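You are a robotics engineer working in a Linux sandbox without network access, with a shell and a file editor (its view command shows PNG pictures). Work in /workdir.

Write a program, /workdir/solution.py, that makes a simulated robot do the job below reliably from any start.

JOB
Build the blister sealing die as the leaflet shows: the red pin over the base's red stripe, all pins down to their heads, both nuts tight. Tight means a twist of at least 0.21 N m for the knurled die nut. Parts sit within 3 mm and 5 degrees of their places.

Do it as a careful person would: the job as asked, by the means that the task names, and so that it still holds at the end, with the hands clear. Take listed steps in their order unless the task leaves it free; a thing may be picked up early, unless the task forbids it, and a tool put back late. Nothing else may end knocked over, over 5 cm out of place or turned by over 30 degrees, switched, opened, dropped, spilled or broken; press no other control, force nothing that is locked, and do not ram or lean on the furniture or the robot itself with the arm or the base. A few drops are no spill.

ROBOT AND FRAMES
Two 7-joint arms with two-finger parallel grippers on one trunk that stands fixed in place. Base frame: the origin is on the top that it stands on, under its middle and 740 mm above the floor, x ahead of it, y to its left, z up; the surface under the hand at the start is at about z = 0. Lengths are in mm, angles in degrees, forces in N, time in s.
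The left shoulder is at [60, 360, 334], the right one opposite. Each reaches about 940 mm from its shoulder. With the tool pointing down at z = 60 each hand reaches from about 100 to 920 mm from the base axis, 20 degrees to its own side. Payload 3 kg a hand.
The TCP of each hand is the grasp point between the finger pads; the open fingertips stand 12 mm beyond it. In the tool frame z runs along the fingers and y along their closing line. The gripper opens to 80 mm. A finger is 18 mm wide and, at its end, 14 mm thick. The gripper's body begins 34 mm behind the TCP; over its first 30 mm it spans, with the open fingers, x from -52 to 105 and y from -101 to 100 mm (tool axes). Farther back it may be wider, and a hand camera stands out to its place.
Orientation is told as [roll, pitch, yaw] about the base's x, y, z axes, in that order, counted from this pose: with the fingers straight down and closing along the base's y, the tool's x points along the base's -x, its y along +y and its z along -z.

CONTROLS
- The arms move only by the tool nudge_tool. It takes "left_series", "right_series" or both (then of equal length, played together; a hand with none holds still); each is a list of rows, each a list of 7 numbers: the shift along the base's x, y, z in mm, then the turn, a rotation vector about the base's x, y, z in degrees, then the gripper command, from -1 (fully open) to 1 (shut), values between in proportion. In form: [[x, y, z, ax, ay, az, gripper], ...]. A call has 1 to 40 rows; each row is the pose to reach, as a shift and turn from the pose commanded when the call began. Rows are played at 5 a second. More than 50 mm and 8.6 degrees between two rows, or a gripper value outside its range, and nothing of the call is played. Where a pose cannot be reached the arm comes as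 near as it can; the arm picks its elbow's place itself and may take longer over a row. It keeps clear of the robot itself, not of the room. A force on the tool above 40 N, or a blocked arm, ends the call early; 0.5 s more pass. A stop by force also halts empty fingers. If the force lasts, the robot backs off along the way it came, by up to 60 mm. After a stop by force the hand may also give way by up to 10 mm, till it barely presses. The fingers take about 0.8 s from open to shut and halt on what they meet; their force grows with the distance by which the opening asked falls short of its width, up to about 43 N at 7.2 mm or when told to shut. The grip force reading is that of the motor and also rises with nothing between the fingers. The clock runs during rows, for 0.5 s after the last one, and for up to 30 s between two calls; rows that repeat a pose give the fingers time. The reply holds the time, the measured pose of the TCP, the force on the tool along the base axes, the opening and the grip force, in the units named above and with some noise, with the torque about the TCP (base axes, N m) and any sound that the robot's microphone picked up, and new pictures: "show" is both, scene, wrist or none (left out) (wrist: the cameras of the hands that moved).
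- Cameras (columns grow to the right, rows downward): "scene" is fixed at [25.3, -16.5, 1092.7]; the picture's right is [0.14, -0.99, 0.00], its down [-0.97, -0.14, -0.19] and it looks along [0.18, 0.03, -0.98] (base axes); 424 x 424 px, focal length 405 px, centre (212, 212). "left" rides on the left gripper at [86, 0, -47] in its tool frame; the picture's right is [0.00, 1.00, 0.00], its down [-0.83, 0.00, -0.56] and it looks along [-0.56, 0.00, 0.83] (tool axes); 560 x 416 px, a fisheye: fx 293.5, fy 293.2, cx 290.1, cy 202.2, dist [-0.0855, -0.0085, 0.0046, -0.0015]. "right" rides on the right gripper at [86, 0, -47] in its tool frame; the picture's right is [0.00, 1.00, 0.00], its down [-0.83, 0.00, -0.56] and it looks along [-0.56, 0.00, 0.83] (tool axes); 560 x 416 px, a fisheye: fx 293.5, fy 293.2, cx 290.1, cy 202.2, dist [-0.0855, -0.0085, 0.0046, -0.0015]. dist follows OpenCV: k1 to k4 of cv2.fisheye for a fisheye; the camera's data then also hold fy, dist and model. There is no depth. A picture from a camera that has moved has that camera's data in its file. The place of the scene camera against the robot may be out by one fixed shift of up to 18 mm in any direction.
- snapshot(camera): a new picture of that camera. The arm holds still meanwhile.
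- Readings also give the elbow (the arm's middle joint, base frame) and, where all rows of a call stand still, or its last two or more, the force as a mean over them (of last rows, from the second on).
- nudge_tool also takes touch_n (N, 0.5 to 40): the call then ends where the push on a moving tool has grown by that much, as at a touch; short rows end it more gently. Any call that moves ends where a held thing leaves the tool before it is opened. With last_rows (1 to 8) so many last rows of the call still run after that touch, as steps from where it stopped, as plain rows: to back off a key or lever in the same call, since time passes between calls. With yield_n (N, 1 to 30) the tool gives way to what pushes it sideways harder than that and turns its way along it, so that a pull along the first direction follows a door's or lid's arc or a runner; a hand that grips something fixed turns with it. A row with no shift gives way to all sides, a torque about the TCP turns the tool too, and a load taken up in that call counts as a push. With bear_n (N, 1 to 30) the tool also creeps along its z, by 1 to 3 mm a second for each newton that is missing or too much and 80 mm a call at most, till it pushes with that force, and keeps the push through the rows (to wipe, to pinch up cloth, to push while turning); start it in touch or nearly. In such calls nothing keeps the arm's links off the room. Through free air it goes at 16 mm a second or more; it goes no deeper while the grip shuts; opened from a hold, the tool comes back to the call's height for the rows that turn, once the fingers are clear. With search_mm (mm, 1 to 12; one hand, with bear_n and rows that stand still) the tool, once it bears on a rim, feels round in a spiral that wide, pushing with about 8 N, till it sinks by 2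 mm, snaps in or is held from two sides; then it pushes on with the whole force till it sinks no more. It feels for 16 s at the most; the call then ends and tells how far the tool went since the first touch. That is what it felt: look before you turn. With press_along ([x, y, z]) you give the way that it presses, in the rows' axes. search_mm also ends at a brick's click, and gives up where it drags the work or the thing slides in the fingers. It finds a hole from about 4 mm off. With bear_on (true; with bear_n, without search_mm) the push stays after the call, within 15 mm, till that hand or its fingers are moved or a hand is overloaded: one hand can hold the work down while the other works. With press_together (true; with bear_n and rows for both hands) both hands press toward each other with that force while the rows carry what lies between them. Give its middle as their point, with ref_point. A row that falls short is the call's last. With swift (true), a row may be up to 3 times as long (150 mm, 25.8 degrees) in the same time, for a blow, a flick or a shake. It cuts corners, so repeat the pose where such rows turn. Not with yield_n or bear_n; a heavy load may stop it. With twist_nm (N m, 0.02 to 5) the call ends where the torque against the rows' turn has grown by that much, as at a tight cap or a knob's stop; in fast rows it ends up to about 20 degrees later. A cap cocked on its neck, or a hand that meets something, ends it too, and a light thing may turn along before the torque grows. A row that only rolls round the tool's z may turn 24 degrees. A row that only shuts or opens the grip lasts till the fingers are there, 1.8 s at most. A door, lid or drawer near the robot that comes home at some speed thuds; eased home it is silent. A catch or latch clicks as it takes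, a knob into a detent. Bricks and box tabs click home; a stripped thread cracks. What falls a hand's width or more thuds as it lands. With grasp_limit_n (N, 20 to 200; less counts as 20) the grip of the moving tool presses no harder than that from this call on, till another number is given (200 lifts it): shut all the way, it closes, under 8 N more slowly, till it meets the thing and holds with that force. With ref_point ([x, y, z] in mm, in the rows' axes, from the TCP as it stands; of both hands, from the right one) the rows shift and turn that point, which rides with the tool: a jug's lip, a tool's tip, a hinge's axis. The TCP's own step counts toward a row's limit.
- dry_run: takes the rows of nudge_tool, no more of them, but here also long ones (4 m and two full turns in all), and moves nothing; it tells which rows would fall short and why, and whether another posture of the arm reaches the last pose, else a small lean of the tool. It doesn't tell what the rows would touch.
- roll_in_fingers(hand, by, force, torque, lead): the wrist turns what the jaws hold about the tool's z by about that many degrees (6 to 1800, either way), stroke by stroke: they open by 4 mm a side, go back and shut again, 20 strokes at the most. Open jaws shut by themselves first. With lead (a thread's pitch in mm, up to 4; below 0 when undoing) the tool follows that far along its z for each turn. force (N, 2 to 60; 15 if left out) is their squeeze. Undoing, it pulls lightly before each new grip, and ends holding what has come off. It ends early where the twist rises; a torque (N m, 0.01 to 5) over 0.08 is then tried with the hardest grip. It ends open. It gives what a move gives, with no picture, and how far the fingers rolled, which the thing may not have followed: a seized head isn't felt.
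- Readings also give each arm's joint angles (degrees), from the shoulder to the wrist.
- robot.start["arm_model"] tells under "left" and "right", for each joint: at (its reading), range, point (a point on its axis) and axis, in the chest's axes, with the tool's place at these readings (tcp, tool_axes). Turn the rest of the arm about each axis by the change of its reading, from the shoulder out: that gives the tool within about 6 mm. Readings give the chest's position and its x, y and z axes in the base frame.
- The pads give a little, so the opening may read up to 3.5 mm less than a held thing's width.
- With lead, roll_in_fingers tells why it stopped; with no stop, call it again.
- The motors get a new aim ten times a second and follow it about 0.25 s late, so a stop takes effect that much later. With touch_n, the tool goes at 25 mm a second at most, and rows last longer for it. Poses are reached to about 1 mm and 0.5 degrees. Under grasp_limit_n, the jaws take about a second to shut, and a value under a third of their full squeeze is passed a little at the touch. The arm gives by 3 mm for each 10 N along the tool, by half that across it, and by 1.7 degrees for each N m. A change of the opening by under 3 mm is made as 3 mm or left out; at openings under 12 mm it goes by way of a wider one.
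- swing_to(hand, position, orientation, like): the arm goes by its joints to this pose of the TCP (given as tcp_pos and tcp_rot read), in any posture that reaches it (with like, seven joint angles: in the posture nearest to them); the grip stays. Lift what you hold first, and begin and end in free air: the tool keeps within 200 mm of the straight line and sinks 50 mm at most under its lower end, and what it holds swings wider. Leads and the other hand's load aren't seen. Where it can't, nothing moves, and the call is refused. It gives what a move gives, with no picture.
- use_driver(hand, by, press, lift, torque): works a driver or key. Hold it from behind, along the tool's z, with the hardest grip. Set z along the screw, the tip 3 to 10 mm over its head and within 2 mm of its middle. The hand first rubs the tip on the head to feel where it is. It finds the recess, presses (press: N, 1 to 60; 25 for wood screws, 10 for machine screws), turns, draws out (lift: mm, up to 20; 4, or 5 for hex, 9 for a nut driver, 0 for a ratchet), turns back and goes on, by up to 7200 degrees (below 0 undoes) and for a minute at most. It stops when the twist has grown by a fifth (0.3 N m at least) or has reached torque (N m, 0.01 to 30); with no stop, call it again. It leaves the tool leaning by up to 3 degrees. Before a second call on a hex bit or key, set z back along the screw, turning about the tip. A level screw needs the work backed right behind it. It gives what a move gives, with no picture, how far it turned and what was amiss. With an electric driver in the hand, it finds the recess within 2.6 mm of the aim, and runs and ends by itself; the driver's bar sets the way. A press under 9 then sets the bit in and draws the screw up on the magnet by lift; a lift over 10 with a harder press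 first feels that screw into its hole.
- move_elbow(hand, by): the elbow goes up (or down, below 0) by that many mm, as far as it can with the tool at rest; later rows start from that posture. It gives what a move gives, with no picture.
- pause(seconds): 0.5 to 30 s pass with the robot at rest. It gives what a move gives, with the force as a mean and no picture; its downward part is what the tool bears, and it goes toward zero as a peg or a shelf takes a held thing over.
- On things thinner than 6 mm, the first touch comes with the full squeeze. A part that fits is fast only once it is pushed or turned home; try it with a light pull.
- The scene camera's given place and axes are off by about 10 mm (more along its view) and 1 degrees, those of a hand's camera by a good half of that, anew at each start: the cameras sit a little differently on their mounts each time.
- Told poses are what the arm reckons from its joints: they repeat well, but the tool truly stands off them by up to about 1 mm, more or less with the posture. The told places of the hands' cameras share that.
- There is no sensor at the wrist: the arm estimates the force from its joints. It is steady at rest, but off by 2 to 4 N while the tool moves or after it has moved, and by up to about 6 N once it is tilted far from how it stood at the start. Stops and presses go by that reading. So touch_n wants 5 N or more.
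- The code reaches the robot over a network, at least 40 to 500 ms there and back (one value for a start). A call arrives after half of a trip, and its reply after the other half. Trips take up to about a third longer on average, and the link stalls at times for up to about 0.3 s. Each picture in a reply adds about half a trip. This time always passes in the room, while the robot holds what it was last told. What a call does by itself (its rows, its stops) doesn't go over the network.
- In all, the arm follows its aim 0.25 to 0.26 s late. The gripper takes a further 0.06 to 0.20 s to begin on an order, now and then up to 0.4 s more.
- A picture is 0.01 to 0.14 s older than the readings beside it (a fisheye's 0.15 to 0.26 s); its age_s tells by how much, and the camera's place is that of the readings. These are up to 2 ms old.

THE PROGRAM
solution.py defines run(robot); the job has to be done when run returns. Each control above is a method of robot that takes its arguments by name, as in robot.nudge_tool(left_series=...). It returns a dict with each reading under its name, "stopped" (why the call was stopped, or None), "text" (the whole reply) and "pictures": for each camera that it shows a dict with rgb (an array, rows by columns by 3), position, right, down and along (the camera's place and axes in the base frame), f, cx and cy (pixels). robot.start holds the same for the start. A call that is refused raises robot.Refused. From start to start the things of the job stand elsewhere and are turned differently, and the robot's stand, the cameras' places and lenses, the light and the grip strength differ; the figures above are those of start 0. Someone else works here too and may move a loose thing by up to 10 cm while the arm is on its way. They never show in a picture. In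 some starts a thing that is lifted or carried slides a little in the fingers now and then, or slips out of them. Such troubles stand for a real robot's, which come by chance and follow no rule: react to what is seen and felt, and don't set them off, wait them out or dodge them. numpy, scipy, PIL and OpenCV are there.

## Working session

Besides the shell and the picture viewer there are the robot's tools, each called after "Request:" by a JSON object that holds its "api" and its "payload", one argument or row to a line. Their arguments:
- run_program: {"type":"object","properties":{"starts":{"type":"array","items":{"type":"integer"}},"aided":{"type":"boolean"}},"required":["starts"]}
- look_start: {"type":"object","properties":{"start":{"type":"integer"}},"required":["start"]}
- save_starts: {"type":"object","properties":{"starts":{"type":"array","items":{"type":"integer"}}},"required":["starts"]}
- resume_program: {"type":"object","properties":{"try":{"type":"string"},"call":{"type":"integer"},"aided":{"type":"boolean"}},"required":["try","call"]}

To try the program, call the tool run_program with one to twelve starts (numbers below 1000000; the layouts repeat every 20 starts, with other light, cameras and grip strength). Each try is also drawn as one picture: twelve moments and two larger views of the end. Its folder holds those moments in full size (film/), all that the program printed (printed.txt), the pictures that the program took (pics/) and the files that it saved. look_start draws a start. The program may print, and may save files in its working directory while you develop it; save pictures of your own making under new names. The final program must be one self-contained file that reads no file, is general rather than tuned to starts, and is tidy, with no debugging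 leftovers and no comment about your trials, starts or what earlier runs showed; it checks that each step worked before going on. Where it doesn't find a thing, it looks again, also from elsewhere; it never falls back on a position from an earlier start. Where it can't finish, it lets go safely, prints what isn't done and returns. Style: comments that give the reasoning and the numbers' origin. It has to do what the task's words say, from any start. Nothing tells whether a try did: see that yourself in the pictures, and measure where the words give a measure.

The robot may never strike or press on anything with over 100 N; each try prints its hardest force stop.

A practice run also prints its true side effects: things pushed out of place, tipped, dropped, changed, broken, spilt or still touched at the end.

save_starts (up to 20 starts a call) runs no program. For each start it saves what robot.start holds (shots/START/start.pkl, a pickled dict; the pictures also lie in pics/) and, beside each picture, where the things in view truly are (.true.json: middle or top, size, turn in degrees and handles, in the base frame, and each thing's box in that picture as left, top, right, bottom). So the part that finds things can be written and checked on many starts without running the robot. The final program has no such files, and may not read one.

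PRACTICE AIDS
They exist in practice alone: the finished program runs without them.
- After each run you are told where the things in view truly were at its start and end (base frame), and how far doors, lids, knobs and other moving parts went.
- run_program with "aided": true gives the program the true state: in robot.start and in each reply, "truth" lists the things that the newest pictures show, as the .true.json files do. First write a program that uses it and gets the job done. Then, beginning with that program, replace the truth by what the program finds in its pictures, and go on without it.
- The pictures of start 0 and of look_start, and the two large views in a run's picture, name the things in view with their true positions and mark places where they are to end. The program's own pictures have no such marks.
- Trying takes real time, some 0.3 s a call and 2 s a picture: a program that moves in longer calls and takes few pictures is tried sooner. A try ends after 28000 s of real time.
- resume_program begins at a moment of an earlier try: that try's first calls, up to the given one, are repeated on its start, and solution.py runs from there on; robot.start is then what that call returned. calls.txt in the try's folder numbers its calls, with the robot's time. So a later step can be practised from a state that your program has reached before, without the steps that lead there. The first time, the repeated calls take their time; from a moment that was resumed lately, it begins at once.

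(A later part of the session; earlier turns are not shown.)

```bash
cd /workdir && cat src/50_hand.py src/60_plan.py
```

```text
# ------------------------------------------------------------------ one arm

def finger_points(opening, margin=0.0):
    """Both fingers in the tool frame: 18 by 14 mm at the pads, bent outward toward the palm."""
    layers = []
    for z in np.linspace(TIP, -34, 10):
        half, outer = np.interp(z, [-34, -8], [11, 9]) + margin, np.interp(z, [-24, -6], [28, 14]) + margin
        layers.append(shell((-half, 0, z), (half, outer, z), 4.0) if z == TIP else
                      rectangle(half + 2, outer / 2, (0, outer / 2), 5.0)[0].clip((-half, 0, 0), (half, 99, 0)) + z * UP)
    one = np.vstack(layers) + [0, opening / 2, 0]
    return np.vstack([one, one * [1, -1, 1]])


# The rest of the hand, measured in the other hand's pictures.
CAMERA_PLACE = vec(86, 0, -47)
BODY = np.vstack([shell((-22, -101, -104), (22, 101, -34), 10),                                   # palm
                  shell((-52, -16, -83), (-28, 16, -46), 10),                                     # connector box
                  Pose([95, 0, -66], turn([0, 1, 0], 45)).apply(shell([-12] * 3, [12] * 3, 8)),   # camera
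                  shell((30, -13, -80), (80, 13, -72), 10)]                                       # its bracket
                 + [circle(int(0.6 * r)) * r - back * UP for r, back in                           # the last link
                    ((66, 115), (88, 115), (88, 150), (46, 180), (46, 210), (46, 240), (46, 270), (46, 300))])
WRIST_BACK = 207.0      # from the TCP to the sixth joint's level, by the arm model


class Trouble(Exception):
    """A step went wrong in a way that a fresh look and another try may mend."""


def between(a, b, share):
    return a.nudged(share * vec(b.p - a.p, turn_between(a.R, b.R)))


def apart(a, b):
    """Distance and angle between two poses."""
    return length(b.p - a.p), float(np.degrees(np.arccos(np.clip((np.sum(a.R * b.R) - 1) / 2, -1, 1))))


def subdivide(start, waypoints, step, step_degrees):
    poses = []
    for a, b in zip([start] + list(waypoints), waypoints):
        count = int(np.ceil(max(*np.divide(apart(a, b), (step, step_degrees)), 1)))
        poses += [between(a, b, (k + 1) / count) for k in range(count)]
    return poses


def turned_about(pose, point, degrees):
    """The pose turned about the upright line through the point."""
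    return Pose(point, turn(UP, degrees)) @ pose.shifted(-point)


class Hand:
    MID_TWIST = -45.0       # the middle of the last joint's range of -209 to 119 degrees

    def __init__(self, robot, side):
        self.robot, self.side = robot, side
        self.sign = 1 if side == "left" else -1
        self.shoulder = vec(robot.start["arm_model"][side]["point"][1]) + robot.start["chest position"]
        self.note(robot.start)
        self.aim, self.grip = self.pose, -1.0
        self.mount_error = np.zeros(6)
        self.base = None        # the die's base as this arm reckons it, which cancels most of the arm's own error
        self.load = None        # the thing in the fingers
        self.held = None        # its pose in the tool frame
        self.shunned = []       # (pose, cost): tool poses that were out of reach or led to trouble

    # ---- commands

    def note(self, reply):
        roll, pitch, yaw = reply[self.side + "_tcp_rot"]
        self.pose = Pose(reply[self.side + "_tcp_pos"], tool(yaw, pitch, roll))
        self.opening = reply[self.side + "_grip_width"]
        self.wrist_angle = reply[self.side + "_joint angles"][6]
        self.stopped = reply.get("stopped") or ""
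        self.reply = reply

    def rows(self, poses):
        series, last = [], np.zeros(3)
        for pose in poses:
            short = turn_between(self.aim.R, pose.R)
            last = min(short, short - 360 * unit(short), key=lambda way: length(way - last))   # on past half a turn
            series.append(vec(pose.p - self.aim.p, last, self.grip).tolist())
        return {self.side + "_series": series}

    def play(self, poses, **options):
        """Play these rows; True if the tool got to the last one."""
        for first in range(0, len(poses), 20):      # 20 rows turn by less than 180 degrees
            part = poses[first:first + 20]
            self.note(self.robot.nudge_tool(**self.rows(part), show="none", **options))
            self.aim = part[-1]
            shift, degrees = apart(self.pose, self.aim)
            if self.stopped or shift > 4 or degrees > 2.5 or "bear_n" in options:
                self.aim = self.pose
                self.check_load()
                return False
        self.check_load()
        return True

    def check_load(self):
        if self.load and self.opening < self.load.kind.width - 5:
            name, self.load = self.load.kind.name, None
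            raise Trouble(f"the {name} slipped out of the fingers")

    def move(self, *waypoints, step=45, step_degrees=8, **options):
        return self.play(subdivide(self.aim, waypoints, step, step_degrees), **options)

    def go(self, *waypoints, **options):
        if not self.move(*waypoints, **options):
            self.shunned.append((waypoints[-1], 3))
            raise Trouble(f"the {self.side} arm was held up: {self.stopped or 'out of reach'}")

    def feel_to(self, z, force, step=3):
        """Straight up or down to this height, unless the force comes first; gives the height reached."""
        start = self.aim
        self.move(start.raised(z - start.p[2]), step=step, touch_n=force)
        if "row's line" in self.stopped:
            self.aim = start.raised(self.pose.p[2] - start.p[2])
        return self.pose.p[2]

    def set_opening(self, width):
        self.grip = float(np.clip(1 - width / 40, -1, 1))
        self.play([self.aim])

    def look(self):
        self.note(self.robot.pause(seconds=0.5))    # a picture is up to 0.26 s old; the arm must be still by then
        picture = self.robot.snapshot(camera=self.side)["pictures"][self.side]
        return View(picture, self.pose, self.opening, self.mount_error)

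    def reaches(self, poses):
        return "every row is in reach" in self.robot.dry_run(**self.rows(poses))["text"]

    # ---- reach and ways

    def polar(self, pose, twist_near=MID_TWIST):
        """Bearing and radius of the wrist from the shoulder; twist (about the last joint's angle), pitch, roll."""
        off, axes = pose.p - WRIST_BACK * pose.axis - self.shoulder, pose.R @ TOOL_DOWN
        twist = self.sign * (bearing(axes[:, 0]) - bearing(off))
        return vec(bearing(off), np.hypot(*off[:2]), twist_near + (twist - twist_near + 180) % 360 - 180,
                   -np.degrees(np.arcsin(axes[2, 0].clip(-1, 1))), bearing(axes[2, :0:-1]))

    def strain(self, pose):
        """A cost that grows toward the limits of reach, as dry runs map them, and is infinite beyond."""
        heading, radius, twist, _, _ = self.polar(pose)
        outward = -pose.axis @ turn(UP, heading)[:, 0]      # a wrist that leans outward runs out of joint 6
        if not (295 < radius < 788 and -190 < twist < 100):
            return np.inf
        cost = ((twist - self.MID_TWIST) / 130) ** 4 + ((radius - 540) / 250) ** 8 + (max(outward, 0) / 0.35) ** 2
        for other, weight in self.shunned:
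            shift, degrees = apart(pose, other)
            cost += weight * np.exp(-(np.hypot(*(pose.p - other.p)[:2]) / 25) ** 2 - (degrees / 14) ** 2)
        return cost

    def forearm(self, poses):
        """The underside of wrist and forearm at these poses; the forearm rises by 20 degrees or more."""
        wrists = np.array([pose.p - WRIST_BACK * pose.axis for pose in poses])
        inward = unit((self.shoulder - wrists) * [1, 1, 0])
        clouds = [wrists + run * inward + side * np.cross(UP, inward) + (0.35 * max(run - 88, 0) - 70) * UP
                  for run in range(30, 340, 30) for side in (-60, -30, 0, 30, 60)]
        return np.stack(clouds, 1)

    def route(self, start, goal, heights, cargo):
        """Poses that swing round the shoulder, within reach, from over start to over goal, 25 mm over all."""
        a, b = self.polar(start, self.wrist_angle if start is self.aim else self.MID_TWIST), self.polar(goal)
        poses = []
        for share in np.linspace(0, 1, 2 + int(np.max(np.abs(b - a) / [2.5, 30, 4.5, 5, 5]))):
            heading, radius, twist, pitch, roll = a + share * (b - a)
            axes = tool(heading + self.sign * twist, pitch, roll)
            place = self.shoulder + radius * turn(UP, heading)[:, 0] + WRIST_BACK * axes[:, 2]
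            poses.append(Pose(vec(place[:2], start.p[2] + share * (goal.p[2] - start.p[2])), axes))
        bulk = np.vstack([BODY, finger_points(80), finger_points(0), cargo])
        gaps = np.minimum(heights.gaps(placed(bulk, poses), 20), heights.gaps(self.forearm(poses), 20))
        needed = np.array([pose.p[2] for pose in poses]) + np.maximum(25 - gaps, 0)
        levels = np.minimum(np.maximum.accumulate(needed), np.maximum.accumulate(needed[::-1])[::-1])
        return [pose.raised(level - pose.p[2]) for pose, level in zip(poses, levels)]

    def travel(self, goal, heights):
        cargo = self.held.apply(self.load.kind.shape.bulk) if self.load else np.zeros((0, 3))
        way = self.route(self.aim, goal, heights, cargo)
        # The way up and the way down are calls of their own, so that no corner is cut.
        if way[0].p[2] > self.aim.p[2] + 3:
            self.go(way[0], step=30)
        if way[-1].p[2] > goal.p[2] + 3:
            self.go(*way[1:])
            self.go(goal, step=30)
        else:
            self.go(*way[1:-1], goal)


# ------------------------------------------------------------------ choosing grasps

class Seat:
    """Where a part may go: its poses there, how far it sinks along the stud or hole that guides it, and
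    how far short of the end it may be let go."""

    def __init__(self, kind, poses, depth, slack, on_base=True):
        self.kind, self.local, self.depth, self.slack, self.on_base = kind, poses, depth, slack, on_base
        self.threaded = on_base and kind is DIE_NUT

    def poses(self, hand):
        return [hand.base @ pose for pose in self.local] if self.on_base else self.local


def spun(place):
    return [Pose(place, turn(UP, spin)) for spin in range(0, 360, 15)]


# Heights over the base's top. The studs rise 54 mm; spacer 28, cavity plate 10 and gasket 5 make a stack of 43.
STUD_HEIGHT, STACK = 54.0, 43.0
THREAD_START = 51.0         # a nut drops 3 mm over the stud's plain end before the thread takes it
FIRST_STROKE = -150.0       # clockwise, to start a nut


def leaflet_steps():
    """The seats in the leaflet's order; those of one step may be filled in any order."""
    studs = STUD_HOLES[::-1]
    return [[Seat(DIE_SPACER, spun(vec(stud, 0)), STUD_HEIGHT, 14) for stud in studs],
            [Seat(CAVITY_PLATE, [Pose([0, 0, 38])], STUD_HEIGHT - 28, 8)],
            [Seat(GASKET, [Pose([0, 0, STACK])], STUD_HEIGHT - 38, 7)],
            [Seat(BRASS_PIN, spun(vec(hole, STACK - 18)), 18, 9) for hole in BRASS_HOLES],
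            [Seat(RED_PIN, spun(vec(RED_HOLE, STACK - 18)), 18, 9)],
            [Seat(DIE_NUT, spun(vec(stud, THREAD_START)), STUD_HEIGHT - THREAD_START, 0) for stud in studs]]


Grasp = namedtuple("Grasp", "cost hand pose held")
Placing = namedtuple("Placing", "cost part short")      # the part's pose, and how far above it the hand must stop

PLAY = 6.0                  # between each open finger and the part
HOVER, OVERVIEW = 45.0, 115.0       # the heights over a grasp from which the part is looked at


def grasp_poses(thing):
    """Tool poses that close on the thing, each as (cost, pose, the ends of the band that is gripped)."""
    kind, pose = thing.kind, thing.pose
    if kind.shape is PLATE:     # off its middle, its weight tries to turn it in the fingers
        spots = [((x / 22) ** 2, vec(x, y, 0)) for x in range(-45, 46, 15) for y in (-WEB_Y, WEB_Y)]
        closings, leans, sides = [pose.R[:, 1], -pose.R[:, 1]], range(-30, 31, 5), [0]
    else:
        spots = [(0, np.zeros(3))]
        across = unit(np.cross(UP, pose.axis))
        closings = circle(24) if abs(pose.axis[2]) > 0.99 else [across, -across]
        leans, sides = [0, *(s * lean for lean in (10, 20, 30, 40, 45, 50) for s in (-1, 1))], [0, -4, 4]
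    lift = (kind.hold - np.mean(kind.band)) * max(pose.axis[2], 0)
    for closing, lean in itertools.product(closings, leans):
        level = unit(closing * [1, 1, 0])
        axes = shortest_turn(level, closing) @ tool(bearing(level) - 90, lean)
        for (cost, spot), side in itertools.product(spots, sides):
            band = pose.apply(spot + np.outer(kind.band, UP))
            place = band.mean(0) + lift * UP + side * np.cross(UP, level)
            yield cost + (lean / 28) ** 2 + abs(side) / 6, Pose(place, axes), band


def as_held(thing, grasp):
    """The thing's pose in the tool frame; a spacer has no top, so it counts from the end toward the hand."""
    pose = thing.pose
    if thing.kind is DIE_SPACER and pose.axis @ grasp.axis > 0:
        pose = pose @ Pose(SPACER.height * UP, turn([1, 0, 0], 180))
    return grasp.inverse() @ pose


def centred(kind, held):
    """The pose in the tool frame that shutting jaws give the part: square between the pads, in their middle."""
    spot = np.mean(kind.band) * UP
    if kind.shape is PLATE:
        spot[:2] = held.inverse().p[:2] * [1, 0] + [0, np.sign(held.inverse().p[1]) * WEB_Y]
        squared = shortest_turn(held.R[:, 1], held.R[:, 1] * [0, 1, 0]) @ held.R
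    else:
        squared = shortest_turn(held.axis, held.axis * [1, 0, 1]) @ held.R
    return Pose(held.apply(spot) * [1, 0, 1] - squared @ spot, squared)


def thinned(poses, count):
    return [poses[k] for k in np.unique(np.linspace(0, len(poses) - 1, count).round().astype(int))]


def grasps(hand, thing, others):
    """The ways in which this hand can take the thing from among the others, a Grasp each."""
    options = [(cost + hand.strain(pose), pose, band) for cost, pose, band in grasp_poses(thing)]
    options = [option for option in options if option[0] < 30]
    if not options:
        return []
    around, with_it = Heights(others), Heights(others + [thing])
    poses, opening = [pose for _, pose, _ in options], thing.kind.width + 2 * PLAY
    fingers, body = placed(finger_points(opening, 1.5), poses), placed(BODY, poses)
    # Where something is in the way, the grasp is taken that much higher up.
    rises = -np.minimum.reduce([around.gaps(fingers) - 1, with_it.gaps(body, 4) - 3,
                                around.gaps(hand.forearm(poses), 20) - 10]).clip(max=0)
    tight = 0.8 * (around.gaps(fingers, 4) + rises < 0) + 0.4 * (around.gaps(body, 12) + rises < 0)
    hidden = ~around.shows(placed(CAMERA_PLACE[None], poses)[:, 0] + HOVER * UP, np.array([b.mean(0) for *_, b in options]))
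    found = []
    for (cost, pose, band), rise, extra in zip(options, rises, tight + 1.5 * hidden):
        pose = pose.raised(rise)
        line = pose.local(np.linspace(*band, 25))
        reach = length(band[1] - band[0])
        covered = reach * np.mean((np.abs(line[:, 0]) < 8.5) & (line[:, 2] > -7) & (line[:, 2] < TIP - 0.5))
        if covered >= 4:
            found.append(Grasp(cost + extra + 3 * max(1 - covered / min(reach, 11), 0), hand, pose, as_held(thing, pose)))
    return found


def best_placing(hand, held, seat, around):
    """The easiest way to bring a part that is held so to the seat: a Placing, or None."""
    parts, back = seat.poses(hand), held.inverse()
    tools = [part @ back for part in parts]
    leans = np.array([180 - pose.tilt for pose in tools])
    if leans.min() > (12 if seat.threaded else 56):
        return None
    costs, shorts = (leans / 40) ** 2, np.zeros(len(tools))
    for degrees in np.linspace(0, FIRST_STROKE, 6) if seat.threaded else [0]:
        poses = [turned_about(pose, part.p, degrees) for pose, part in zip(tools, parts)]
        fingers, body = placed(finger_points(seat.kind.width + 2 * PLAY), poses), placed(BODY, poses)
        shorts = np.maximum.reduce([shorts, -around.gaps(fingers), 3 - around.gaps(body, 4),
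                                    10 - around.gaps(hand.forearm(poses), 20)])
        costs += [hand.strain(pose) / (3 if seat.threaded else 1) for pose in poses]
        costs += 0.4 * (around.gaps(body, 12) + shorts < 0)
    if seat.threaded:       # the stroke must not pass the end of the last joint
        costs[np.array([not -190 < hand.polar(pose)[2] + hand.sign * FIRST_STROKE < 100 for pose in tools])] = np.inf
    costs = np.where((shorts > seat.slack + 0.5) | (leans > 56), np.inf, costs + shorts / 6)
    best = int(costs.argmin())
    return Placing(costs[best], parts[best], shorts[best]) if np.isfinite(costs[best]) else None


def best_plan(options, seats, around):
    """The cheapest pair of a grasp and a placing: (grasp, seat, placing), or None."""
    best, least, known = None, np.inf, {}
    for grasp in sorted(options, key=lambda grasp: grasp.cost):
        if grasp.cost >= least:
            break
        for seat in seats:
            # Grasps that differ only by a turn about a round part's axis place it alike.
            axes = grasp.held.R if seat.kind.shape is PLATE else grasp.held.axis
            key = grasp.hand, seat, *np.rint(grasp.held.p), *np.rint(20 * axes.ravel())
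            if key not in known:
                known[key] = best_placing(grasp.hand, grasp.held, seat, around)
            if known[key] and grasp.cost + known[key].cost < least:
                best, least = (grasp, seat), grasp.cost + known[key].cost
    return best and (*best, best_placing(best[0].hand, best[0].held, best[1], around))


def resting_seats(thing, hands, around):
    """Clear places that both arms reach, to put a part down and take it anew: upright, or else lying so
    that one of the hands can take it at the slant that will bring it upright."""
    if thing.kind.shape is PLATE:
        return [[Seat(thing.kind, [thing.pose], 0, 4, on_base=False)]]
    room = ndimage.distance_transform_edt(around.z < 1, Heights.STEP) * ((Heights.X > 140) & (Heights.X < 540))
    for hand in hands:
        room *= np.abs(np.hypot(Heights.X - hand.shoulder[0], Heights.Y - hand.shoulder[1]) - 535) < 195
    upright, lying = [], []
    for _ in range(3):
        cell = np.unravel_index(room.argmax(), room.shape)
        spot = vec(Heights.X[cell], Heights.Y[cell], 0)
        if room[cell] < 32:
            break
        room *= np.hypot(Heights.X - spot[0], Heights.Y - spot[1]) > 120
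        upright.append(Seat(thing.kind, spun(spot), 0, 1, on_base=False))
        for hand in hands:
            axis = turn(UP, bearing(spot - hand.shoulder) - 115 * hand.sign)[:, 0]
            poses = [thing.kind.shape.resting(axis).shifted(spot) @ spin for spin in spun(np.zeros(3))]
            lying.append(Seat(thing.kind, poses, 0, 4, on_base=False))
    return [upright, lying] if thing.kind.shape is not PIN or thing.pose.tilt < 8 else [lying]
```

```bash
cd /workdir && cat src/70_job.py
```

```text
# ------------------------------------------------------------------ the job

# Tool poses (x, y, z, pitch) from which the hands' cameras cover the table; all are over the leaflet's top.
SURVEY = {"left": [(420, 260, 380, 5), (360, 340, 320, 28), (340, -30, 320, 28)],
          "right": [(420, -330, 380, 5), (360, -420, 320, 28), (340, -30, 320, 28)]}
SURVEY_SHIFTS = [(0, 0, 0), (70, -60, 0), (-40, -110, 0), (40, 60, 0)]      # for one survey after another
ROUND_THE_DIE = [(0, 25, 170), (55, 10, 190), (0, 0, 130), (-55, 10, 190), (-95, 20, 220)]     # yaw, pitch, z
PARK = (370, 560, 420)      # leaves the other arm the most room
PITCH = 1.25                # of the studs' M8 thread
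TIGHT = 0.4                 # N m: the 0.21 asked for, plus the torque reading's drift of 0.12, plus some


def looking_at(point, yaw, pitch, z):
    """The tool pose at height z that has the point a little above the fingers in the picture."""
    axes = tool(yaw, pitch)
    camera, sight = axes @ CAMERA_PLACE, axes @ [-0.45, 0, 0.89]
    return Pose(point + (z + camera[2] - point[2]) / sight[2] * sight - camera, axes)


class Job:
    def __init__(self, robot):
        self.robot = robot
        self.hands = [Hand(robot, "left"), Hand(robot, "right")]
        self.active = None          # the hand that is over the table; the other one is parked
        self.steps = leaflet_steps()
        self.fixtures, self.stands = {}, []
        self.loose = []             # the parts that are still to be fitted
        self.built = {}             # seat: the part on it
        self.tight = set()          # the seats whose nuts are tight
        self.doubts = []            # things that a close look did not bear out
        self.surveys = 0

    def things(self, but=None):
        base = self.fixtures.get(BLUE_BASE)
        studs = [Thing(STEEL_STUD, base.pose @ Pose(vec(stud, 0))) for stud in STUD_HOLES if base]
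        known = [*self.fixtures.values(), *self.stands, *studs, *self.built.values(), *self.loose]
        return [thing for thing in known if thing is not but]

    def open_seats(self, kind=None):
        return [seat for step in self.steps for seat in step if seat not in self.built and kind in (None, seat.kind)]

    # ---- moving about

    def airspace(self, but=None):
        """What a hand keeps above on its way: a pin may stand anywhere, and so may a leaflet not yet seen."""
        return Heights(self.things(but), least=40 if self.surveys else Tent.HEIGHT)

    def travel(self, hand, goal):
        self.use(hand)
        hand.travel(goal, self.airspace(hand.load))

    def use(self, hand):
        if self.active is not hand:
            self.park()
            self.active = hand

    def park(self):
        if self.active:
            self.active.travel(Pose(np.multiply(PARK, (1, self.active.sign, 1)), tool()), self.airspace())
            self.active = None

    def views_from(self, hand, poses):
        views = []
        hand.grip = -1.0
        for pose in poses:
            try:
                self.travel(hand, pose)
            except Trouble as trouble:      # the picture is of use from wherever the hand got to
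                print(trouble)
            views.append(hand.look())
        return views

    def views_of_die(self, hand, base):
        return self.views_from(hand, [looking_at(base.p, hand.sign * yaw, *rest) for yaw, *rest in ROUND_THE_DIE])

    # ---- taking stock

    def survey_views(self, shift):
        order = sorted(self.hands, key=lambda hand: hand is not self.active)
        return {hand: self.views_from(hand, [Pose(vec(place) + np.multiply(shift, (1, hand.sign, 1)), tool(0, pitch))
                                             for *place, pitch in SURVEY[hand.side]]) for hand in order}

    def set_up(self):
        """Find the base, calibrate both hand cameras on it, and take stock of everything else."""
        for hand in self.hands:
            hand.go(Pose(vec(hand.aim.p[:2], PARK[2]), hand.aim.R))
        for hand in self.hands[::-1]:
            self.use(hand)
        for shift in SURVEY_SHIFTS:
            surveyed = self.survey_views(shift)
            views = sum(surveyed.values(), [])
            self.find_fixtures(views)
            base = find_base(views, Heights(self.things()))
            self.surveys += PAPER in self.fixtures
            if base and all(self.calibrate(hand, base) for hand in reversed(surveyed)):
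                break
        else:
            raise Trouble("the die's base was not found")
        self.fixtures[BLUE_BASE] = Thing(BLUE_BASE, between(*(hand.base for hand in self.hands), 0.5))
        for hand, own in surveyed.items():
            for view in own:
                view.correct(hand.mount_error)
        self.take_stock(views)

    def calibrate(self, hand, rough):
        views = self.views_of_die(hand, rough)
        hand.mount_error, hand.base, quality = calibrate(views, rough)
        return quality > 0.75

    def find_fixtures(self, views):
        for kind, top in ((PAPER, 0), (GREY_TRAY, TRAY_TOP), (WHITE_RACK, RACK_TOP)):
            upright = [thing for thing in self.fixtures.values() if thing.kind is PAPER]
            pose = find_leaflet(views) if kind is PAPER else find_slab(views, kind, top, Heights(upright))
            if pose:
                self.fixtures[kind] = Thing(kind, pose)

    def survey(self):
        surveyed = self.survey_views(SURVEY_SHIFTS[self.surveys % len(SURVEY_SHIFTS)])
        self.surveys += 1
        self.take_stock(sum(surveyed.values(), []))

    def take_stock(self, views):
        self.find_fixtures(views)
        earlier, self.loose = self.loose, []
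        for kind, thickness in ((CAVITY_PLATE, 10), (GASKET, 5)):
            if self.open_seats(kind):
                pose = find_plate(views, kind, STAND_TOP + thickness, Heights(self.things()))
                self.loose += [Thing(kind, pose)] if pose else [thing for thing in earlier if thing.kind is kind]
                if pose and len(self.stands) < 2 and not self.built:
                    self.stands.append(Thing(WOODEN_STAND, Pose(vec(pose.p[:2], STAND_TOP), pose.R)))
        floor = Heights(self.things())
        plan = Plan(views, 20, floor, draped=True)
        for kind in (DIE_SPACER, BRASS_PIN, RED_PIN, DIE_NUT):
            wanted = len(self.open_seats(kind))
            found = find_turned(plan, kind, floor) if wanted else []
            found = [(score / (2 if near_any(thing, self.doubts) else 1), thing) for score, thing in found
                     if not near_any(thing, self.built.values())]
            # A part that is hidden now is taken to be where it was, unless a better find turns up.
            found += [(0.45, thing) for thing in earlier if thing.kind is kind
                      and not near_any(thing, [other for _, other in found])]
            self.loose += [thing for _, thing in sorted(found, key=lambda entry: -entry[0])[:wanted]]
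        # Awkward parts come first, while the die is lowest: those that have fallen over, then the nearest.
        die = self.fixtures[BLUE_BASE].pose
        self.loose.sort(key=lambda thing: (thing.pose.tilt < 20, length(np.maximum(np.abs(die.local(thing.middle)[:2]) - BASE.half, 0))))

    # ---- one part

    def plan(self, thing, seats, kept=None):
        """Grasp and placing for the thing: straight onto one of the seats, or else onto a clear place."""
        others = self.things(but=thing)
        around = Heights(others)
        for targets in [seats, *resting_seats(thing, self.hands, around)][:1 if thing.kind.shape is PLATE else None]:
            for _ in range(14):
                options = []
                for grasp in (grasp for hand in self.hands for grasp in grasps(hand, thing, others)):
                    same = kept and grasp.hand is kept.hand and apart(grasp.pose, kept.pose)[1] < 12
                    options.append(grasp._replace(cost=grasp.cost + 0.3 * (grasp.hand is not self.active) - 0.6 * bool(same)))
                plan = best_plan(options, targets, around)
                if not plan:
                    break
                if self.within_reach(thing, *plan):
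                    return plan
        raise Trouble(f"no way was found to take the {thing.kind.name}")

    def within_reach(self, thing, grasp, seat, placing):
        """Try the whole way in a dry run; the end that fails is shunned from then on."""
        hand, airspace = grasp.hand, self.airspace(thing)
        self.use(hand)
        seated = placing.part @ grasp.held.inverse()
        there = hand.route(hand.aim, grasp.pose.raised(OVERVIEW), airspace, np.zeros((0, 3)))
        onward = hand.route(grasp.pose, seated.raised(seat.depth), airspace, grasp.held.apply(thing.kind.shape.bulk))
        fetch = [*thinned(there, 10), grasp.pose.raised(OVERVIEW), grasp.pose]
        bring = [*thinned(onward, 10), seated]
        if seat.threaded:
            bring += [turned_about(seated, placing.part.p, share * FIRST_STROKE) for share in (0.25, 0.5, 0.75, 1)]
        if hand.reaches(fetch + bring + [bring[-1].raised(70)]):
            return True
        hand.shunned.append((seated if hand.reaches(fetch) else grasp.pose, 4))
        return False

    def approach(self, thing, seats):
        """Bring a hand over the thing and look closely, until the plan fits what is seen."""
        grasp = None
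        for _ in range(4):
            looked = grasp
            grasp, seat, _ = self.plan(thing, seats, kept=looked)
            hand = grasp.hand
            if looked and hand is looked.hand and np.all(np.less(apart(grasp.pose, looked.pose), (20, 20))):
                return grasp, seat
            hand.grip = 1 - (thing.kind.width + 2 * PLAY) / 40
            self.travel(hand, grasp.pose.raised(OVERVIEW))
            views = [hand.look()]
            hand.go(grasp.pose.raised(HOVER), step=25)
            views.append(hand.look())
            if thing.kind.shape is PLATE:
                score, pose = fit_plate(views, thing.kind, thing.pose)
            else:
                floor = Heights([other for other in self.things() if not isinstance(other.kind.shape, Turned)])
                score, pose = fit_turned(views, thing.kind, floor, thing.middle, 14, 1.0, [thing.pose])
            if score < 0.45:
                self.loose.remove(thing)
                self.doubts.append(thing)
                hand.shunned.append((grasp.pose, 1))
                raise Trouble(f"the {thing.kind.name} is not where it was seen")
            thing.pose = pose
        raise Trouble(f"the {thing.kind.name} looks different from every side")

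    def pick(self, thing, grasp):
        hand, kind = grasp.hand, thing.kind
        hand.go(grasp.pose.raised(HOVER))
        hand.go(grasp.pose.raised(32), step=15)
        blocked = hand.feel_to(grasp.pose.p[2], 7, step=4) > grasp.pose.p[2] + 2
        if not blocked:
            hand.set_opening(0)
        # The pads give, so the opening reads up to 2 mm under the part's width.
        if blocked or abs(hand.opening - (kind.width - 0.8)) > 2.5:
            hand.shunned.append((grasp.pose, 1))
            self.let_go(hand, kind)
            raise Trouble(f"the {kind.name} was not gripped")
        self.loose.remove(thing)
        hand.load, hand.held = thing, centred(kind, as_held(thing, hand.pose))
        hand.go(hand.aim.raised(20), step=7)

    def let_go(self, hand, kind):
        hand.load = None
        hand.set_opening(kind.width + 2 * PLAY)
        hand.move(hand.aim.raised(20), step=7)
        hand.move(hand.aim.raised(HOVER - 20))

    def carry(self, hand, seats):
        """Carry the load over one of the seats, see how it sits in the fingers, and aim it."""
        kind, around = hand.load.kind, Heights(self.things())
        for _ in range(4):
            plan = best_plan([Grasp(0, hand, None, hand.held)], seats, around)
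            if not plan:
                break
            _, seat, placing = plan
            self.travel(hand, (placing.part @ hand.held.inverse()).raised(seat.depth + 20))
            before, (score, seen) = hand.held, fit_held(hand.look(), kind, hand.held)
            if score > 0.3:
                hand.held = seen
            if np.all(np.less(apart(before, hand.held), (5, 6))):
                return seat, placing
        raise Trouble(f"the {kind.name} sits badly in the fingers")

    def lower(self, hand, seat, placing):
        """Feel the load down onto the seat; True if it got there."""
        seated = placing.part @ hand.held.inverse()
        end, rim = seated.p[2] + placing.short, seated.p[2] + seat.depth
        hand.go(seated.raised(seat.depth + 12))
        hand.go(seated.raised(seat.depth + 5), step=4)
        if seat.threaded:
            return self.start_thread(hand, placing.part.p, rim)
        if seat.depth and hand.feel_to(max(rim - 8, end), 6, step=2) > rim - 5:
            hand.play([hand.aim] * 3, bear_n=8, search_mm=5)
            if hand.pose.p[2] > rim - 5:
                return False
        if hand.feel_to(end - 2, 8) > end + 2 and seat.depth:       # a tight fit wants a firmer push
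            hand.feel_to(end - 2, 25, step=2)
        return hand.pose.p[2] < seated.p[2] + seat.slack + 2

    def start_thread(self, hand, stud, rim):
        """Turn the nut on under a light push; True if it then holds against a light pull."""
        if hand.feel_to(rim - 7, 6, step=1.5) > rim - 1:
            hand.play([hand.aim] * 3, bear_n=5, search_mm=4)
        axis = hand.pose.apply(hand.held.p)
        stroke = [turned_about(hand.aim, axis, share * FIRST_STROKE) for share in np.linspace(0.05, 1, 20)]
        hand.play(stroke, bear_n=3)
        before = hand.pose.p[2]
        return hand.feel_to(before + 6, 7, step=1) < before + 3.5

    def place(self, hand, seats):
        """Put the load on one of the seats and let go; gives that seat."""
        thing = hand.load
        for _ in range(4):
            seat, placing = self.carry(hand, seats)
            if self.lower(hand, seat, placing):
                thing.pose = placing.part
                self.let_go(hand, thing.kind)
                self.loose.insert(0, thing)
                return seat
            hand.shunned.append((placing.part @ hand.held.inverse(), 0.7))
            hand.go(hand.aim.raised(seat.depth + 15), step=10)
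        raise Trouble(f"the {thing.kind.name} would not go on")

    def seen_on(self, seat, hand, views):
        """The seat's part as these views show it, and its height over the seat; None if it isn't there."""
        home = seat.poses(hand)[0].raised(STACK - THREAD_START if seat.threaded else 0)
        score, pose = fit_seated(views, seat.kind, home, 13 if seat.threaded else seat.depth)
        if score < (0.5 if seat.kind.shape is PLATE else 0.3):
            return None, None
        return pose, float(np.abs(pose.apply(seat.kind.shape.bulk) - home.apply(seat.kind.shape.bulk))[:, 2].max())

    def install(self, seats):
        """Fit the next loose part to one of these seats, or bring it a step nearer to that."""
        thing = next((thing for thing in self.loose if thing.kind is seats[0].kind), None)
        if not thing:
            raise Trouble(f"no loose {seats[0].kind.name} is in sight")
        grasp, seat = self.approach(thing, seats)
        hand = grasp.hand
        self.pick(thing, grasp)
        seat = self.place(hand, [seat])
        if not seat.on_base:
            return
        pose, height = self.seen_on(seat, hand, [hand.look()])
        allowed = np.inf if seat.threaded else 2.2
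        if pose is None or height > allowed:
            pose, height = self.seen_on(seat, hand, self.views_of_die(hand, hand.base))
        if pose is None and not seat.threaded:
            self.loose.remove(thing)
            raise Trouble(f"the {thing.kind.name} did not stay on its seat")
        if pose is None or height <= allowed:
            self.loose.remove(thing)
            self.built[seat] = thing
        else:       # it hangs above its seat, and is taken again from there
            thing.pose = pose

    def recover(self):
        """Put down what is held, and take stock anew."""
        hand = self.active
        if hand and hand.load:
            thing = hand.load
            try:
                self.place(hand, sum(resting_seats(thing, self.hands, Heights(self.things())), []))
            except Trouble:
                if hand.load:
                    hand.feel_to(0, 6, step=4)
                    self.let_go(hand, thing.kind)
        self.survey()

    # ---- the nuts

    def grip_nut(self, seat, height, twist):
        """Set the open fingers of the better placed hand round the nut, with the tool along the stud."""
        def upright(hand):
            stud = seat.poses(hand)[0].p
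            return Pose(stud + (STACK - THREAD_START + height + DIE_NUT.hold + 1) * UP,
                        tool(bearing(stud - hand.shoulder) + hand.sign * twist))

        hand = min(self.hands, key=lambda hand: hand.strain(upright(hand)) + 0.5 * (hand is not self.active))
        pose = upright(hand)
        hand.grip = 1 - (DIE_NUT.width + 2 * PLAY) / 40
        self.travel(hand, pose.raised(HOVER))
        seen, now = self.seen_on(seat, hand, [hand.look()])
        height, pose = (now, pose.raised(now - height)) if seen else (height, pose)
        hand.go(pose.raised(22), step=15)
        if hand.feel_to(pose.p[2], 7, step=4) > pose.p[2] + 3:
            raise Trouble("the fingers did not get round the nut")
        return hand, height

    def tighten(self, seat):
        hand, height = self.grip_nut(seat, THREAD_START - STACK, Hand.MID_TWIST)
        for _ in range(5):      # a call turns the nut by some 900 degrees; it needs 2200
            hand.note(self.robot.roll_in_fingers(hand=hand.side, by=1800, force=15, torque=0.3, lead=PITCH))
            hand.aim, hand.grip = hand.pose, 1 - hand.opening / 40
            if hand.stopped:
                break
        hand.move(hand.aim.raised(HOVER), step=15)
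        # That stop comes just as the nut meets the gasket. The last strokes are measured, with the hardest grip.
        for _ in range(4):
            hand, height = self.grip_nut(seat, 0, Hand.MID_TWIST)
            if height > 2.2:
                raise Trouble("the nut is not down yet")
            hand.set_opening(0)
            if hand.opening < DIE_NUT.width - 4:
                raise Trouble("the nut was not gripped")
            hand.move(turned_about(hand.aim, hand.aim.p, -40), step_degrees=2, twist_nm=TIGHT)
            tight = "torque grew" in hand.stopped
            self.let_go(hand, DIE_NUT)
            if tight:
                self.tight.add(seat)
                self.built[seat].pose = seat.poses(hand)[0].raised(STACK - THREAD_START)
                return
        raise Trouble("the nut did not come tight")

    # ---- all of it

    def final_check(self):
        """Look the die over; a pin that is not down to its head is a loose part again."""
        hand = self.active or self.hands[0]
        views = self.views_of_die(hand, hand.base)
        for seat, thing in list(self.built.items()):
            if seat.kind.shape is PIN:
                pose, height = self.seen_on(seat, hand, views)
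                if pose is None or height > 2.2:
                    del self.built[seat]
                    self.loose += [Thing(thing.kind, pose)] if pose else []

    def next_action(self):
        """Do the next thing that the leaflet asks for; False when all is done."""
        slack_nuts = [seat for seat in self.built if seat.threaded and seat not in self.tight]
        if slack_nuts:
            self.tighten(slack_nuts[0])
        elif self.open_seats():
            self.install(self.open_seats(self.open_seats()[0].kind))
        else:
            self.final_check()
            return bool(self.open_seats())
        return True

    def build(self):
        self.set_up()
        progress, setbacks, troubled = 0, 0, False
        while setbacks < 9:
            try:
                if troubled:
                    self.recover()
                troubled = False
                if not self.next_action():
                    return
            except Trouble as trouble:
                print(trouble)
                troubled = True
            done = len(self.built) + len(self.tight)
            progress, setbacks = max(done, progress), 0 if done > progress else setbacks + 1

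    def leave(self):
        """Set down what may still be held, park, and tell what is left undone."""
        hand = self.active
        try:
            if hand and hand.load:
                kind = hand.load.kind
                hand.feel_to(0, 6, step=4)
                self.let_go(hand, kind)
            self.park()
        except Trouble as trouble:
            print(trouble)
        undone = [f"a {seat.kind.name} is not fitted" for seat in self.open_seats()]
        undone += ["a nut is not tight" for seat in self.built if seat.threaded and seat not in self.tight]
        print("Not done: " + "; ".join(undone) if undone else "The die is built and both nuts are tight.")


def run(robot):
    job = Job(robot)
    try:
        job.build()
    except (Trouble, robot.Refused) as trouble:
        print(trouble)
    job.leave()
```

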